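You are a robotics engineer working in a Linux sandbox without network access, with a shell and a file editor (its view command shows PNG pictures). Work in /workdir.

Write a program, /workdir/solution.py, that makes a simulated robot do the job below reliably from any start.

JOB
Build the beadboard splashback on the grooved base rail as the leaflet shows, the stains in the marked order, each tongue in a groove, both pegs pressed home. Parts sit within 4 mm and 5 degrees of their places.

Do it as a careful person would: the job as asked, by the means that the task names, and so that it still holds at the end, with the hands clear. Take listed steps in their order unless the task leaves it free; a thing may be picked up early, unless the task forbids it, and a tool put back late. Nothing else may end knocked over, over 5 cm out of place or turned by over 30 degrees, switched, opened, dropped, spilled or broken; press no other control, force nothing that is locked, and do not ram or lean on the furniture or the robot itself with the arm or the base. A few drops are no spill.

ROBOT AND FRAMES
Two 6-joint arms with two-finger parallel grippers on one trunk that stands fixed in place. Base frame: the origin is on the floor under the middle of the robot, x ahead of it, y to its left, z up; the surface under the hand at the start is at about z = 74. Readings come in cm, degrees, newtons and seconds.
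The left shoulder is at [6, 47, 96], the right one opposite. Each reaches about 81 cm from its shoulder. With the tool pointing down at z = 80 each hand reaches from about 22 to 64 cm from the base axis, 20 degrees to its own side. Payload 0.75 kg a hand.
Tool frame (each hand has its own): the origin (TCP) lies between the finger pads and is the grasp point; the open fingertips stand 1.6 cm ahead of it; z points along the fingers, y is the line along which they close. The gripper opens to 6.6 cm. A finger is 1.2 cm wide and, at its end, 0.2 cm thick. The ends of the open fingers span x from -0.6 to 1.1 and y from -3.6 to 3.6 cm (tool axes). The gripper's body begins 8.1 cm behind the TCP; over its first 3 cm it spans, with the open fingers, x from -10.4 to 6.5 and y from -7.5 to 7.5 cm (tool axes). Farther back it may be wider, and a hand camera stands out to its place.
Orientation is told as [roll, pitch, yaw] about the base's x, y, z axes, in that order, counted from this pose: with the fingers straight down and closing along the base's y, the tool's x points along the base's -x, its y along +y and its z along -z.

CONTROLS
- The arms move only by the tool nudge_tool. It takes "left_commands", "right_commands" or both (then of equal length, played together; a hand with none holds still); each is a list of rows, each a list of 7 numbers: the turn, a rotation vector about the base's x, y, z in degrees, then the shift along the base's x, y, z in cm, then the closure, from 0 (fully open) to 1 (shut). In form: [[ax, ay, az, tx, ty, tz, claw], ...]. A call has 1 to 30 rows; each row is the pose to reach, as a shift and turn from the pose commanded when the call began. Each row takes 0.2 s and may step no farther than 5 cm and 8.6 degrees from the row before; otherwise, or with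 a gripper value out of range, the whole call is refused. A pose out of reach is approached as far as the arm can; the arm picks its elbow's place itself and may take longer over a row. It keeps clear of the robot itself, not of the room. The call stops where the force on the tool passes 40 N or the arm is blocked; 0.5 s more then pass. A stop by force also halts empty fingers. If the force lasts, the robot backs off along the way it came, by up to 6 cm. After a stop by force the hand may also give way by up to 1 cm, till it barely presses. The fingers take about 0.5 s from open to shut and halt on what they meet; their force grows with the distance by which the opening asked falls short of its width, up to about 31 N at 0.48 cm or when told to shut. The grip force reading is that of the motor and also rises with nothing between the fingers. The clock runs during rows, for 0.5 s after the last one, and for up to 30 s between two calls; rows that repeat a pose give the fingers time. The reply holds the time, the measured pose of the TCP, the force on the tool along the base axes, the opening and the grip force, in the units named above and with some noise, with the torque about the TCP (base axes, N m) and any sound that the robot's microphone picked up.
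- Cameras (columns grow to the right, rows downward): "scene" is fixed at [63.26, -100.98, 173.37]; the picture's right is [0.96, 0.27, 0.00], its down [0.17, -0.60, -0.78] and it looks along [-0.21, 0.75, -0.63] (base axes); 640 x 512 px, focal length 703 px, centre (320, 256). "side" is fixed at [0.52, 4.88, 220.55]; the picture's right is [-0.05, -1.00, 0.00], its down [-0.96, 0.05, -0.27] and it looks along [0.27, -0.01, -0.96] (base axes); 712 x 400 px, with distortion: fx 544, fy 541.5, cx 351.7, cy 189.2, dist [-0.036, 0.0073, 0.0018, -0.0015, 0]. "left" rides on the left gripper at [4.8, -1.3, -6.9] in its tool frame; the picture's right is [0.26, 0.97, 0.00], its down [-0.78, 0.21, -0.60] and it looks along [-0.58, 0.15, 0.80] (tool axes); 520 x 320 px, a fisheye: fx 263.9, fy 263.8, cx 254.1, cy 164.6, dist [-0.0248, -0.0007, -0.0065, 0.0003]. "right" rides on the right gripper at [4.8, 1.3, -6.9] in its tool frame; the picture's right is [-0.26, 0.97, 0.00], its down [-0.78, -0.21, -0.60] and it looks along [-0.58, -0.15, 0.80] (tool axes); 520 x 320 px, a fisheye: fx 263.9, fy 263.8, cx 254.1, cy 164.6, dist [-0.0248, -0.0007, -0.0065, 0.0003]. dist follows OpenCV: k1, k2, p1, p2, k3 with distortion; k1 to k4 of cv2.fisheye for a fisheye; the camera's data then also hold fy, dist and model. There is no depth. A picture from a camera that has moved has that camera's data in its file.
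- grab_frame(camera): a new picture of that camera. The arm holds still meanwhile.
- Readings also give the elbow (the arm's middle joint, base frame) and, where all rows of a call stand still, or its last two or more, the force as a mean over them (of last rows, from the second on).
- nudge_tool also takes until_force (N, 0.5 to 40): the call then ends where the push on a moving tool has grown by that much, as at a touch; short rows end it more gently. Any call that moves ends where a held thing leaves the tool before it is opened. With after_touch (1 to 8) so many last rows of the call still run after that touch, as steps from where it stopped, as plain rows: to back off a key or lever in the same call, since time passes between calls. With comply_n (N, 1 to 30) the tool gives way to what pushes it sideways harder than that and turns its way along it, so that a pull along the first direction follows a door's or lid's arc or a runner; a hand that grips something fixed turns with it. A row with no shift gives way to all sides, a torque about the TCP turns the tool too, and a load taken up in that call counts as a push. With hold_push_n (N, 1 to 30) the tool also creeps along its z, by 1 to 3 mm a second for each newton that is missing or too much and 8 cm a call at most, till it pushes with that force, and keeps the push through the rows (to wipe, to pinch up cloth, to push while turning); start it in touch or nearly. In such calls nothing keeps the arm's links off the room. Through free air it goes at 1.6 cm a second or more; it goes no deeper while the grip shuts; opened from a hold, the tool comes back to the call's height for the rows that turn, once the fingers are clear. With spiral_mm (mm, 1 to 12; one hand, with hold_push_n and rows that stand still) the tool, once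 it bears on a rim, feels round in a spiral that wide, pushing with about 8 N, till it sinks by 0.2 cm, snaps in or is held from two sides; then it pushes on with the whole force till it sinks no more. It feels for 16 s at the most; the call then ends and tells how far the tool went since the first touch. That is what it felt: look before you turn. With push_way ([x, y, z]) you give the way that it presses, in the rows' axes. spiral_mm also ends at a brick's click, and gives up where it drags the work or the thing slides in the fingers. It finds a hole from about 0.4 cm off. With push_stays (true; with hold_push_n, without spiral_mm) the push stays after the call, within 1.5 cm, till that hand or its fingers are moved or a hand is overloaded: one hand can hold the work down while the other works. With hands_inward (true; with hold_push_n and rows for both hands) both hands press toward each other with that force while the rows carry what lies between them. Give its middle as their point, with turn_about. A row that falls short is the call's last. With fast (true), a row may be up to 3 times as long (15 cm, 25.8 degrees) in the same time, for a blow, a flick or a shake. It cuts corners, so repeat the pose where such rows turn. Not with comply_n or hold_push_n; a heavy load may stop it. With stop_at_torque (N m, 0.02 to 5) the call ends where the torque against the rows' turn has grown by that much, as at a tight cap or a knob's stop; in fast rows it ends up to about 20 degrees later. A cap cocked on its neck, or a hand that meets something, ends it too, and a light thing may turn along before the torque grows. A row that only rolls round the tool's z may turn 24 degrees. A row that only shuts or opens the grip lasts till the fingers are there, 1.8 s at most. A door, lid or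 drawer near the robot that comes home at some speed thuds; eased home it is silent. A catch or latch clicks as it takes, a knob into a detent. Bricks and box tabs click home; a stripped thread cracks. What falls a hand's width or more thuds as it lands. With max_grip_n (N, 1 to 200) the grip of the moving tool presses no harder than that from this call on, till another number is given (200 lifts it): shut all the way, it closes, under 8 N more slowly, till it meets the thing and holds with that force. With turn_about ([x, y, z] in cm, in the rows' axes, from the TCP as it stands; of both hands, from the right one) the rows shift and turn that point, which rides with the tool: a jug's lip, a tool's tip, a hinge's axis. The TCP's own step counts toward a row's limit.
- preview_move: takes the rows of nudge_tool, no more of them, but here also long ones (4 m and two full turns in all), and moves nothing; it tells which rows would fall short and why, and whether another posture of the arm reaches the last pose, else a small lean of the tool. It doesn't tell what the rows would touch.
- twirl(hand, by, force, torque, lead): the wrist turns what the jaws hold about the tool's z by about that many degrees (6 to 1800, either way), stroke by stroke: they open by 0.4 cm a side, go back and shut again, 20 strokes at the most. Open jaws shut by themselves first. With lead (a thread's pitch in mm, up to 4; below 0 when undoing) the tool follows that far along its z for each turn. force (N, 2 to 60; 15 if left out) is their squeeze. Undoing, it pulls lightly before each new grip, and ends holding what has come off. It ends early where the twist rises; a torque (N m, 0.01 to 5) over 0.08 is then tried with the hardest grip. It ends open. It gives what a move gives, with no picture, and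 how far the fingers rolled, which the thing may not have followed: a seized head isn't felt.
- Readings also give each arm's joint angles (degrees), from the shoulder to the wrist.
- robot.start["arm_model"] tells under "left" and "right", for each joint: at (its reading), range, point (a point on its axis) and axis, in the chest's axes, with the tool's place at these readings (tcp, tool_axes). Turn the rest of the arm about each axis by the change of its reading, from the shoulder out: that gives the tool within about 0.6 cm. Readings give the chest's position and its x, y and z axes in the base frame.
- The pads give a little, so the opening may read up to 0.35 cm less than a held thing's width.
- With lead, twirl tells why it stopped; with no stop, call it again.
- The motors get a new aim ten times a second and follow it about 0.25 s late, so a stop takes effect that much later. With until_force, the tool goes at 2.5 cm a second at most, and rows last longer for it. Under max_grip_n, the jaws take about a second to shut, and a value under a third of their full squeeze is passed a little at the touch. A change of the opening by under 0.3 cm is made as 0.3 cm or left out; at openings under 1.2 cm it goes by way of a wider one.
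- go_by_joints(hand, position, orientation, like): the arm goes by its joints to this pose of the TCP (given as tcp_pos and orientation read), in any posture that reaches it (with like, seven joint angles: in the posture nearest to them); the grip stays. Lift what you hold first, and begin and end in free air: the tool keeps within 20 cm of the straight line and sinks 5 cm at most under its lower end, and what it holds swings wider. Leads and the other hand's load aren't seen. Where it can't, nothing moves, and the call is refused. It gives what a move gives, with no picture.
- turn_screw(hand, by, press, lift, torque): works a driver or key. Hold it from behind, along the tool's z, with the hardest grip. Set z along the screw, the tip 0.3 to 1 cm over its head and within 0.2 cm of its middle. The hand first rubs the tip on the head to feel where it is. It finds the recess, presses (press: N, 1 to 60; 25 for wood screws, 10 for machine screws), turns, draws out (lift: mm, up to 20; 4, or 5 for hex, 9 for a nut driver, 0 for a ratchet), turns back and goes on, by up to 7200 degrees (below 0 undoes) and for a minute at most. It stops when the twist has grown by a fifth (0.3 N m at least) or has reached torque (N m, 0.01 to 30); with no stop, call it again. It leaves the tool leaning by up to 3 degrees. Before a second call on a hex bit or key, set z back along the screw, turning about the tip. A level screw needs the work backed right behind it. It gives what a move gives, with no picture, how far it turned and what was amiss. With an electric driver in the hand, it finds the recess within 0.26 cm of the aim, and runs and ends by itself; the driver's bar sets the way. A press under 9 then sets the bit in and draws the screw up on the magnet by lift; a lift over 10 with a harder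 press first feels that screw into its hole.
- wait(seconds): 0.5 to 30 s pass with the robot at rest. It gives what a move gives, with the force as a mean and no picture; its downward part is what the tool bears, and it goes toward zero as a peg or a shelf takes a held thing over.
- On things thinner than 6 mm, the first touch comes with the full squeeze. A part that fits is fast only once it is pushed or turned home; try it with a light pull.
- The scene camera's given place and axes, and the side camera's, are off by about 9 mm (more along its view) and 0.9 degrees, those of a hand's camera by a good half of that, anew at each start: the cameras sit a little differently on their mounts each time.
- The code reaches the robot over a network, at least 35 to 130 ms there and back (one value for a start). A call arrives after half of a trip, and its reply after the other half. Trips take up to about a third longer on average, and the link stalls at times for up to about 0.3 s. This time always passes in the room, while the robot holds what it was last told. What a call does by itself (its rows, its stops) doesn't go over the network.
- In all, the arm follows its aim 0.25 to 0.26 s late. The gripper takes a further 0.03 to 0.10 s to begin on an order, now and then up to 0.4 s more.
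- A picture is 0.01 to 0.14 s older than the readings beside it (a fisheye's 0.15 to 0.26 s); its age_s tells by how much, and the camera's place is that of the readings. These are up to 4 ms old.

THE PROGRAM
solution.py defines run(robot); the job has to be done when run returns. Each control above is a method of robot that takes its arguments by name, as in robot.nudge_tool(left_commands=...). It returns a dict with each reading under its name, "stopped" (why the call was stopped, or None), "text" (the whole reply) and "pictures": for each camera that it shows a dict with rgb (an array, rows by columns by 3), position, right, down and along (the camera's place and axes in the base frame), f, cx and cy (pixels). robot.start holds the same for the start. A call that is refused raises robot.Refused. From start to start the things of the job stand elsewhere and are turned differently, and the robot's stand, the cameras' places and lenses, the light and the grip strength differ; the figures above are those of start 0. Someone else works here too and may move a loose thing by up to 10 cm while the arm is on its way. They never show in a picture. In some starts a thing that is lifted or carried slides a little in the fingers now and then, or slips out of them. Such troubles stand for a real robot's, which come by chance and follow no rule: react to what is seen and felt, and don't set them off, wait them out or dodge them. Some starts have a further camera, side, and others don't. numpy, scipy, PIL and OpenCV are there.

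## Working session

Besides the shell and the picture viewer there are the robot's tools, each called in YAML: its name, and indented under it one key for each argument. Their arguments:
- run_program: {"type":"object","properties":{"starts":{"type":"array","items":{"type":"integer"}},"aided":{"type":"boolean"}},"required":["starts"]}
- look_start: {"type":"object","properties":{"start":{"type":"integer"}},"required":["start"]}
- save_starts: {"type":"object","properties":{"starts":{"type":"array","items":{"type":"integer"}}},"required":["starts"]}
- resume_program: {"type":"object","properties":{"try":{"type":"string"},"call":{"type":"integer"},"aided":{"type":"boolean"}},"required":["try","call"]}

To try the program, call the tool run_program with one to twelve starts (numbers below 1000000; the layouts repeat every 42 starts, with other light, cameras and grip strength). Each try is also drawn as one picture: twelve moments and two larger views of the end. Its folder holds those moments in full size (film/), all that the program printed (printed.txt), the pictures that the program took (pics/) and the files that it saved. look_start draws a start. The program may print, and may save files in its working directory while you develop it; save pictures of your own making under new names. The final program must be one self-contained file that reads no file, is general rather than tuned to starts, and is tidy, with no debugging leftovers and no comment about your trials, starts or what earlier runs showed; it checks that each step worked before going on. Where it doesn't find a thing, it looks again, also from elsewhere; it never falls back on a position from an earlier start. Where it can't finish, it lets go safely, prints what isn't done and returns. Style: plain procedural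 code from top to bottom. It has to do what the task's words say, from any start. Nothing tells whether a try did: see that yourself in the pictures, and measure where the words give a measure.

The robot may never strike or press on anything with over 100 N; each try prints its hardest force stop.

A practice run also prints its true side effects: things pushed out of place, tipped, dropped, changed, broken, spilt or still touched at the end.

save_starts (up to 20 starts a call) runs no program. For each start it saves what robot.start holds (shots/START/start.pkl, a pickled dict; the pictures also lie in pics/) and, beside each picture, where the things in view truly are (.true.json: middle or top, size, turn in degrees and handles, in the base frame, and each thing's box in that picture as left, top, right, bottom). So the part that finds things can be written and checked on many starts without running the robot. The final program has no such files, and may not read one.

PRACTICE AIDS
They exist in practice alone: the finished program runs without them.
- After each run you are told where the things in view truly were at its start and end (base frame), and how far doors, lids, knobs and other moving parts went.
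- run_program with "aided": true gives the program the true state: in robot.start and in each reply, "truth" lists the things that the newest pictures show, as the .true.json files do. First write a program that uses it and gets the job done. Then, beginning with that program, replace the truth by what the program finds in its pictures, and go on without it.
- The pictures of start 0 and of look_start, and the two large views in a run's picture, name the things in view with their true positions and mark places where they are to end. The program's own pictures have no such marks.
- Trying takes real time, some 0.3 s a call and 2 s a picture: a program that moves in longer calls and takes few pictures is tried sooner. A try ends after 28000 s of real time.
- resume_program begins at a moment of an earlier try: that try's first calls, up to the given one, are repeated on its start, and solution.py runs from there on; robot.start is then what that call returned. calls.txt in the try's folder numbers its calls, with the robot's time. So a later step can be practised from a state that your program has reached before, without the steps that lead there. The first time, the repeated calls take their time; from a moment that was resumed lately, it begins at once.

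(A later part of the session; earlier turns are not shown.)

View /workdir/v/m.png

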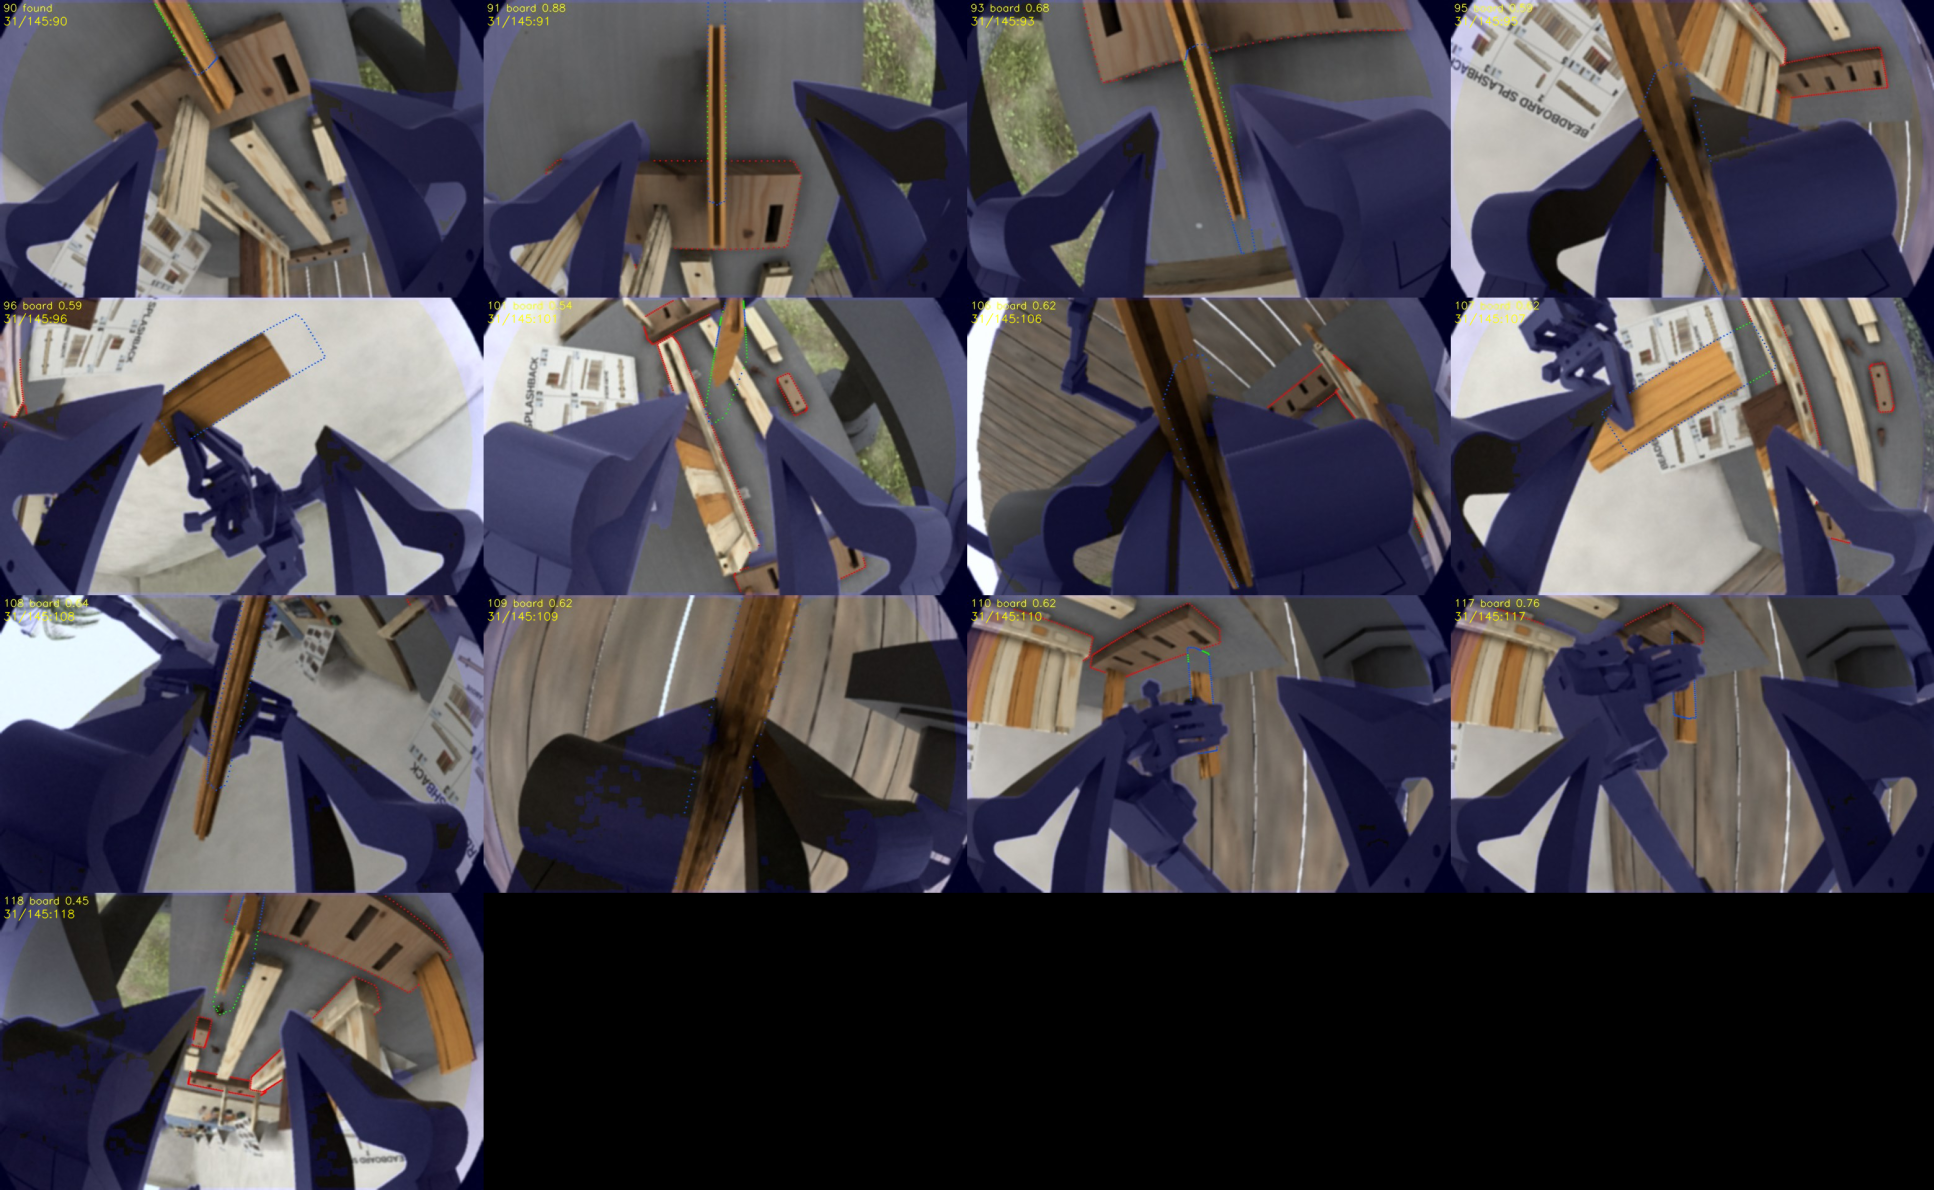

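```bash
cd /workdir; cut -c1-170 runs/031_start152/log.txt | grep -v "saved\|things\|marks" | head -70
```

```text
[0s c0] > build .
[56s c26] find cap@[-12.   12.7   1.1] True [-0. -0.  1.] [1]
[56s c26] find grooved post@[ 14.3 -15.9   1.3] True [-0.  1.  0.] [2]
[56s c26] find grooved post@[-10.1  -8.    1.3] True [0. 1. 0.] [3]
[56s c26] find peg@[-16.8   3.8   0.8] True [ 0.  1. -0.] [4]
[56s c26] find peg@[-22.5   4.    0.8] True [0. 1. 0.] [5]
[77s c28] > settle_groove grooved post@[ 14.3 -15.9   1.3]
[79s c30] fit grooved post table [6] 0.99 L101 [ 0.02 -0.01 -0.04  0.   -0.2  -0.01]
[79s c30] groove -1.0 0.44567156 7
[79s c30] > settle_tongue tongued post@[-10.1  -8.    1.3]
[84s c32] fit tongued post table [8] 0.59 L104 [ 0.14  0.   -0.1  -0.01 -0.17  0.  ]
[84s c32] fit tongued post table [9] 0.58 L104 [ 0.14  0.   -0.1  -0.01 -0.16  0.  ]
[88s c34] fit tongued post table [10] 0.66 L108 [ 0.01  0.   -0.12  0.    0.37  0.01]
[88s c34] fit tongued post table [11] 0.66 L108 [ 0.01  0.   -0.12  0.    0.38  0.01]
[88s c34] fit tongued post table [12, 13] 0.63 L212 [-0.01  0.02  0.05 -0.01 -0.11  0.01]
[88s c34] fit tongued post table [14, 15] 0.52 L209 [-0.06 -0.02  0.06  0.02  0.08 -0.01]
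[88s c34] turned False
[88s c34] > park_cap cap@[-12.   12.7   1.1]
[88s c34] > park_post grooved post@[ 14.3 -15.9   1.3] .
[88s c34] > lay_down grooved post@[ 14.3 -15.9   1.3] . .
[114s c35] > pick_up right grooved post@[ 14.3 -15.9   1.3] .
[120s c38] fit grooved post table [16] 1.00 L94 [-0.03  0.01  0.12 -0.01  0.1   0.01]
[125s c41]   shut [-0.07 -0.06 -0.24 -0.14  0.3  -0.08] [3.51]
[134s c47] fit grooved post table [17] 0.99 L93 [-0.16  0.01  0.26 -0.01 -0.79  0.01]
[134s c47] > lay_down cap@[-12.   12.7   1.1] . .
[142s c48] > pick_up left cap@[-12.   12.7   1.1] .
[149s c51] fit cap table [18] 0.92 L78 [ 0.    0.01  0.01 -0.01  0.02  0.05]
[154s c54]   shut [ 0.08  0.08 -0.05  0.04  0.15  0.46] [3.56]
[167s c60] fit cap table [19] 0.79 L81 [ 0.    0.2  -0.    0.    0.   -0.14]
[167s c60] fit cap table [20] 0.79 L81 [-0.    0.2  -0.    0.   -0.   -0.14]
[167s c60] > sweep_peg board/honey@[-36.5 -19.7   8.5] peg@[-22.5   4.    0.8]
[167s c60] > pick_up left board/honey@[-36.5 -19.7   8.5] .
[175s c63] fit board rack [21] 0.92 L64 [-0.01  0.02 -0.    0.14 -0.01  0.06]
[180s c66]   shut [-0.04 -0.04  0.13  0.05  0.06 -0.07] [1.09]
[202s c74] fit board hand [22, 23] 0.92 L202 [ 0.13 -0.14 -0.05 -0.25  0.2  -0.56]
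[217s c78] > search peg@[-28.5   3.9   8.3]
[240s c86] find peg@[-28.5   3.9   8.3] False [-0.  0.  1.] [24]
[296s c111] find peg@[-28.5   3.9   8.3] False [-0.  0.  1.] [25]
[296s c111]   !! search Setback the peg is nowhere to be seen ['search:2277']
[296s c111] > recover
[296s c111] > search peg@[-28.5   3.9   8.3]
[321s c119] find peg@[-30.7   2.5   0.8] True [0. 1. 0.] [26]
[321s c119] > sweep_peg board/honey@[-25.4  15.9  15.4] peg@[-30.7   2.5   0.8]
[321s c119]   !! sweep_peg GiveUp a peg lies where it cannot be swept from ['sweep_peg:2185', 'sweeps_for:2175']
[321s c119] > free_hands
[321s c119] > set_aside board/honey@[-25.4  15.9  15.4]
[321s c119] > rack_again board/honey@[-25.4  15.9  15.4]
[345s c125] fit board hand [27, 28] 0.92 L161 [-0.16  0.24  0.01  0.69  0.59  0.19]
[359s c132]   follow True [-0.01  0.09  0.    0.11 -0.08  0.04] [ 0.2 -0.4  6. ]
[359s c133] fit board hand [29] 0.98 L43 [ 0.05  0.    0.05  0.01 -0.3  -0.2 ]
[377s c139] end cpu 69.956206271 rss 347
```

```bash
cd /workdir; cut -c1-170 runs/031_start162/log.txt | grep -v "saved\|things\|marks" | sed -n 14,75p
```

```text
[83s c34] fit tongued post table [12, 13] 0.76 L221 [-0.08 -0.02 -0.   -0.    0.18 -0.05]
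[83s c34] turned False
[83s c34] > park_cap cap@[  1.4 -10.1   1.1]
[83s c34] > lay_down cap@[  1.4 -10.1   1.1] . .
[108s c35] > pick_up left cap@[  1.4 -10.1   1.1] .
[113s c38] fit cap table [14] 1.00 L100 [ 0.   -0.03 -0.01  0.02  0.01  0.07]
[118s c41]   shut [ 0.2  -0.12  0.18 -0.5  -0.15  0.18] [3.58]
[128s c47] fit cap table [15] 1.00 L96 [-0.15 -0.25 -0.01 -0.01  0.02 -0.23]
[128s c47] > sweep_peg board/honey@[ 34.5 -19.7   8.5] peg@[5.5 6.8 0.8]
[136s c48] > pick_up right board/honey@[ 34.5 -19.7   8.5] .
[143s c51] fit board rack [16] 0.96 L28 [-0.03 -0.07  0.   -0.66 -0.05 -0.1 ]
[149s c54]   shut [ 0.07  0.06  0.   -0.12  0.23 -0.03] [1.1]
[150s c55] > hand_over right . .
[163s c61] fit board hand [17, 18] 0.81 L145 [ 0.05 -0.02 -0.03 -0.25 -0.08  0.03]
[173s c65] fit board hand [19] 0.98 L59 [-0.03 -0.01  0.01  0.14  0.59 -0.04]
[178s c68]   shut [ 0.01 -0.04 -0.03 -0.16 -0.11  0.14] [1.09]
[198s c76] fit board hand [20, 21] 0.78 L170 [ 0.05 -0.05 -0.05 -0.21  0.9   0.15]
[198s c76] fit board hand [22, 23] 0.77 L170 [ 0.06 -0.04 -0.05 -0.25  0.97  0.08]
[198s c76] fit board hand [24, 25] 0.76 L170 [ 0.05 -0.05 -0.05 -0.31  1.1   0.15]
[217s c81] > search peg@[-1.2  8.5  8.4]
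[236s c88] find peg@[-3.1  8.1  0.8] True [-0.  1. -0.] [26]
[256s c93] fit board hand [27, 28] 0.68 L169 [-0.27 -0.01  0.22  0.18 -0.29  1.03]
[256s c93] fit board hand [29, 30] 0.71 L170 [-0.28 -0.01  0.22  0.21 -0.37  1.07]
[256s c93] fit board hand [31, 32] 0.69 L170 [-0.28 -0.01  0.22  0.24 -0.45  1.06]
[278s c99] > search peg@[-9.4  7.6  8.4]
[298s c105] STOP stopped in row 11 (left hand): the held thing left the tool; the commanded  [[35.0, 47.0, 0.0, 44.0, -0.0, 53.0, -118.0]]
[298s c105]   !! search Setback the board slipped out of the fingers ['search:2275', 'look_at:994', 'travel:864', 'glide:2575', 'glide:843', 'send:821']
[298s c105] > recover
[301s c107] > search peg@[-9.4  7.6  8.4]
[315s c114] find peg@[-8.1 10.7  0.8] True [ 0.  1. -0.] [33]
[315s c114] > search board/honey@[-5.3  8.6 20.8]
[331s c120] find board/honey@[ 0.1 10.8  0.6] True [ 0. -1. -0.] [34]
[331s c120] > settle_groove board/honey@[ 0.1 10.8  0.6]
[352s c123] fit board table [35] 0.53 L105 [ 0.06 -0.01  0.02  0.   -0.06 -0.  ]
[352s c123] fit board table [36] 0.53 L105 [ 0.06 -0.01  0.02 -0.   -0.07 -0.  ]
[352s c123]   !! settle_groove Setback the board is no longer where it was ['settle_groove:2240', 'look_closely:2232', 'confirm:1517']
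[352s c123] > recover
[352s c123] > search board/honey@[ 0.1 10.8  0.6]
[366s c129] find board/honey@[ 0.1 10.9  0.6] True [ 0. -1.  0.] [37]
[366s c129] > settle_groove board/honey@[ 0.1 10.9  0.6]
[382s c131] fit board table [38] 0.52 L103 [ 0.12 -0.01 -0.02  0.   -0.28 -0.01]
[382s c131] fit board table [39] 0.52 L103 [ 0.12 -0.01 -0.01  0.   -0.28 -0.01]
[382s c131] groove 1.0 -0.14199209 40
[388s c133] fit board table [41] 0.91 L93 [-0.23  0.01  0.03 -0.    0.41 -0.  ]
[388s c133] groove -1.0 -0.08024311 42
[396s c135] > sweep_peg board/honey@[ 0.2 11.   0.6] peg@[-8.1 10.7  0.8]
[396s c135]   !! sweep_peg GiveUp a peg lies where it cannot be swept from ['sweep_peg:2185', 'sweeps_for:2175']
[396s c135] > free_hands
[396s c135] end cpu 80.106952905 rss 343
```

```bash
cd /workdir; wc -l src/*.py; cat src/pc_main.py
```

```text
    85 src/p1_geometry.py
    95 src/p2_arms.py
    98 src/p3_things.py
   226 src/p4_vision.py
   154 src/p5_calib.py
   240 src/p6_motion.py
   137 src/p7_look.py
   258 src/p8_find.py
   191 src/p9_plan.py
   183 src/pa_handle.py
   556 src/pb_fit.py
   206 src/pc_main.py
  2429 total
# ---------------------------------------------------------------- the job

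TRIES = 10


def look_closely(thing, toward):
    """A close picture of a lying thing from the side that toward (in the base's axes) points to."""
    shot = look_at(nearer_arm(thing.T[:3, 3]), thing.T[:3, 3], state.fixture.T[:3, :3].T @ toward, 18, thing)
    confirm([shot], thing, lying_doubts(thing))
    return shot


def settle_groove(thing):
    """Looks for the groove in the narrow sides of a lying post or board, turns its pose to suit, and tells if it saw one."""
    front = -np.sign(thing.T[:3, 0] @ (1, 0, -2))
    for side in (front, -front):
        seen = groove_shade(look_closely(thing, side * thing.T[:3, 0] + 1.1 * UP), thing, side) > 0.15
        if seen:
            break
    thing.T = thing.T @ spin(2, np.pi * (side > 0))
    return seen


def settle_tongue(post):
    """Turns the pose of the lying tongued post so that the tongue is on the side where pictures from above show it."""
    along = post.T[:3, 2]
    turn_to_fit([look_closely(post, UP + slant * along) for slant in (-0.5, 0.1)], post, lying_doubts(post)[0])


def seats_under(thing):
    """The places in the racks and the panel, close to where the thing was last, in which it may have come to stand."""
    x = (inv(state.fixture.T) @ thing.T)[0, 3]
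    turned = spin(2, np.pi * (thing.T[:3, 0] @ state.fixture.T[:3, 0] < 0))
    free = board_x(sum(board.where == "panel" for board in things_of("board")))
    seat = {"board": in_panel(np.clip(x, free, 21), 0, SLOT_FLOOR + 8), "cap": in_panel(0, 0, CAP_TOP - 1.1),
            "peg": in_panel(np.sign(x) * POST_X, 0, CAP_TOP)}.get(thing.kind, in_panel(np.sign(x) * POST_X, 0, POST_Z))
    seats = [(seat, "panel")] + [(slot, "rack") for slot in free_slots() if thing.kind == "board"]
    return [(T @ turned, where) for T, where in seats if norm((T - thing.T)[:2, 3]) < 3 and thing.T[2, 2] > 0.9]


def search(thing):
    """Finds a lost thing: standing or lying around where it was last seen, else anywhere on the table."""
    last, below = thing.T, thing.T[:3, 3] * (1, 1, 0) + TABLE * UP
    arm = nearer_arm(below)
    for thing.T, thing.where in seats_under(thing):
        distance = 14 if thing.kind == "peg" else 22
        shots = [look_at(arm, thing.T[:3, 3], (aside, -1, 0.7), distance, thing) for aside in (-0.4, 0.4)]
        if refit(shots, thing, standing_doubts(thing, thing.T)) > 0.55:
            return
    thing.T, thing.where = last, "lost"
    rest(other(arm))
    shots = [look_at(arm, below, toward, 30) for toward in ((-0.6, -0.3, 1), (0.6, -0.3, 1), (0, 0.3, 1))]
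    if not find_on_table(shots, thing, True) and not find_on_table(shots + look_over_table(), thing, True):
        raise Setback(f"the {thing.kind} is nowhere to be seen")
    thing.stayed = norm(thing.T[:2, 3] - below[:2]) < 0.5
    if thing.kind in ("grooved post", "board"):
        settle_groove(thing)
    if thing.kind == "tongued post":
        settle_tongue(thing)


def release_slipped():
    """Where a grip has given way: counts its thing as lost, and takes the opened hands up and away from it."""
    arms = holders()
    if any(abs(arm.width - arm.grasp.thickness + 0.1) > 0.5 for arm in arms):
        arms[0].held.where = "lost"
        for arm in arms:
            arm.held = None
        set_fingers(arms, arms[0].grasp.opening)
        straight(arms, [shift(z=3) @ aimed_pose(arm) @ BACK_OFF[2] for arm in arms], touching=True)


def recover(afresh):
    """After a setback: finds what is lost, and takes the free hands aside; if afresh, a held thing is put down first."""
    release_slipped()
    for lost in lost_things():
        search(lost)
    for arm in state.arms:
        if not arm.held:
            rest(arm)
    if afresh and len(holders()) == 1:
        set_aside(holders()[0].held)


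def attempt(action, thing, *details):
    """Does one step of the job with a thing, beginning it anew after a setback."""
    for tried in range(TRIES):
        try:
            if tried or lost_things():
                recover(afresh=tried % 3 == 2)
            result = action(thing, *details)
            for arm in state.arms:
                arm.failed_at.clear()
            return result
        except (Setback, ValueError, state.robot.Refused) as setback:
            reason = str(setback)
            for arm in state.arms:
                arm.failed_at.append(arm.joints)
            if thing.where == "table":
                thing.where = "lost"
    raise GiveUp(reason)


def take_stock():
    """Finds everything on the table, and returns the stains that the rail's marks ask for."""
    pictures = state.robot.start["pictures"]
    find_fixture([pictures[name] for name in ("scene", "side") if name in pictures])
    shots = survey()
    for place, score in likely_places(table_map(shots), "leaflet", 1):
        add_thing("leaflet", place @ spin(0, -30 * DEG), "fixed")
    for kind in ("cap", "grooved post", "grooved post", "peg", "peg"):
        find_on_table(shots, add_thing(kind, in_panel(0, -12), "lost"))
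    marks = match_stains(shots)
    posts = sorted(things_of("grooved post"), key=lambda post: post.T[1, 3])
    tongued = next((mate for post, mate in zip(posts, posts[::-1]) if attempt(settle_groove, post)), None)
    if tongued is None:
        raise GiveUp("neither post shows a groove")
    tongued.kind, tongued.shape = "tongued post", SHAPES["tongued post"]
    attempt(settle_tongue, tongued)
    return marks


def next_board(stain, index):
    """The board of this stain that is handiest for this place: from the rack on its side, from the front."""
    boards = [board for board in things_of("board") if board.where == "rack" and board.stain == stain]
    if not boards:
        raise GiveUp(f"there is no {stain} board left")
    return min(boards, key=lambda board: abs(board.T[1, 3] - in_panel(board_x(index))[1, 3]) + board.T[0, 3])


def ready_cap(cap):
    """Brings the cap to the front of the rail, if the standing panel would keep the hands from it."""
    if cap.where == "hand" or cap_grasps(cap, cap_way(cap.T), once_built(cap))[1] > 8:
        park_cap(cap)


def ready_peg(peg):
    """Brings the peg to the front of the rail, if the standing panel would keep the hands from it."""
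    lying = peg.where == "table"
    if lying and pick_costs(peg, once_built(peg)).min() < 1.5 and (inv(state.fixture.T) @ peg.T)[1, 3] < 0:
        return
    if lying and pick_costs(peg, obstacles(peg)).min() >= 4:
        board = min((each for each in things_of("board") if each.where == "rack"),
                    key=lambda each: abs(each.T[1, 3] - 3 * peg.T[1, 3]) + 2 * each.T[0, 3])
        attempt(sweep_peg, board, peg)
        if board.where != "rack":
            attempt(rack_again, board)
    park_peg(peg)


def build(open_steps):
    """Builds the splashback in the leaflet's order, striking each step off the list once it is checked."""
    marks = take_stock()
    cap = things_of("cap")[0]
    state.things.sort(key=lambda thing: -thing.T[1, 3])
    attempt(ready_cap, cap)
    for peg in things_of("peg"):
        attempt(ready_peg, peg)
    attempt(stand_post, things_of("tongued post")[0], -1)
    open_steps.pop(0)
    for index, stain in enumerate(marks):
        attempt(set_board, next_board(stain, index), index)
        open_steps.pop(0)
    attempt(stand_post, things_of("grooved post")[0], 1)
    open_steps.pop(0)
    attempt(put_cap, cap)
    open_steps.pop(0)
    for peg in things_of("peg"):
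        attempt(set_peg, peg)
        open_steps.pop(0)


def free_hands():
    """Puts down whatever is still held: in a proper place if that can be done, else straight below."""
    try:
        release_slipped()
        if len(holders()) == 1:
            set_aside(holders()[0].held)
    finally:
        if holders():
            put_down(holders())


def as_far_as_possible(action, *details):
    """Does something, and returns what kept it from being finished, if anything did."""
    try:
        action(*details)
    except Exception as reason:
        return str(reason) or type(reason).__name__
    return None


def run(robot):
    state.robot = robot
    state.things = []
    state.arms = [make_arm(robot.start, name) for name in ("left", "right")]
    for arm in state.arms:
        begin_calibration(arm, robot.start["pictures"][arm.name])
    open_steps = ["left post", *(f"board {n + 1}" for n in range(BOARD_COUNT)), "right post", "cap", "left peg", "right peg"]
    reason = as_far_as_possible(build, open_steps)
    print(f"Not done: {', '.join(open_steps)} ({reason})." if reason else "The splashback is built.")
    as_far_as_possible(free_hands)
    as_far_as_possible(set_fingers, state.arms, OPENING)
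    for arm in state.arms:
        if as_far_as_possible(rest, arm):
            print(f"The {arm.name} arm could not be taken aside.")
```

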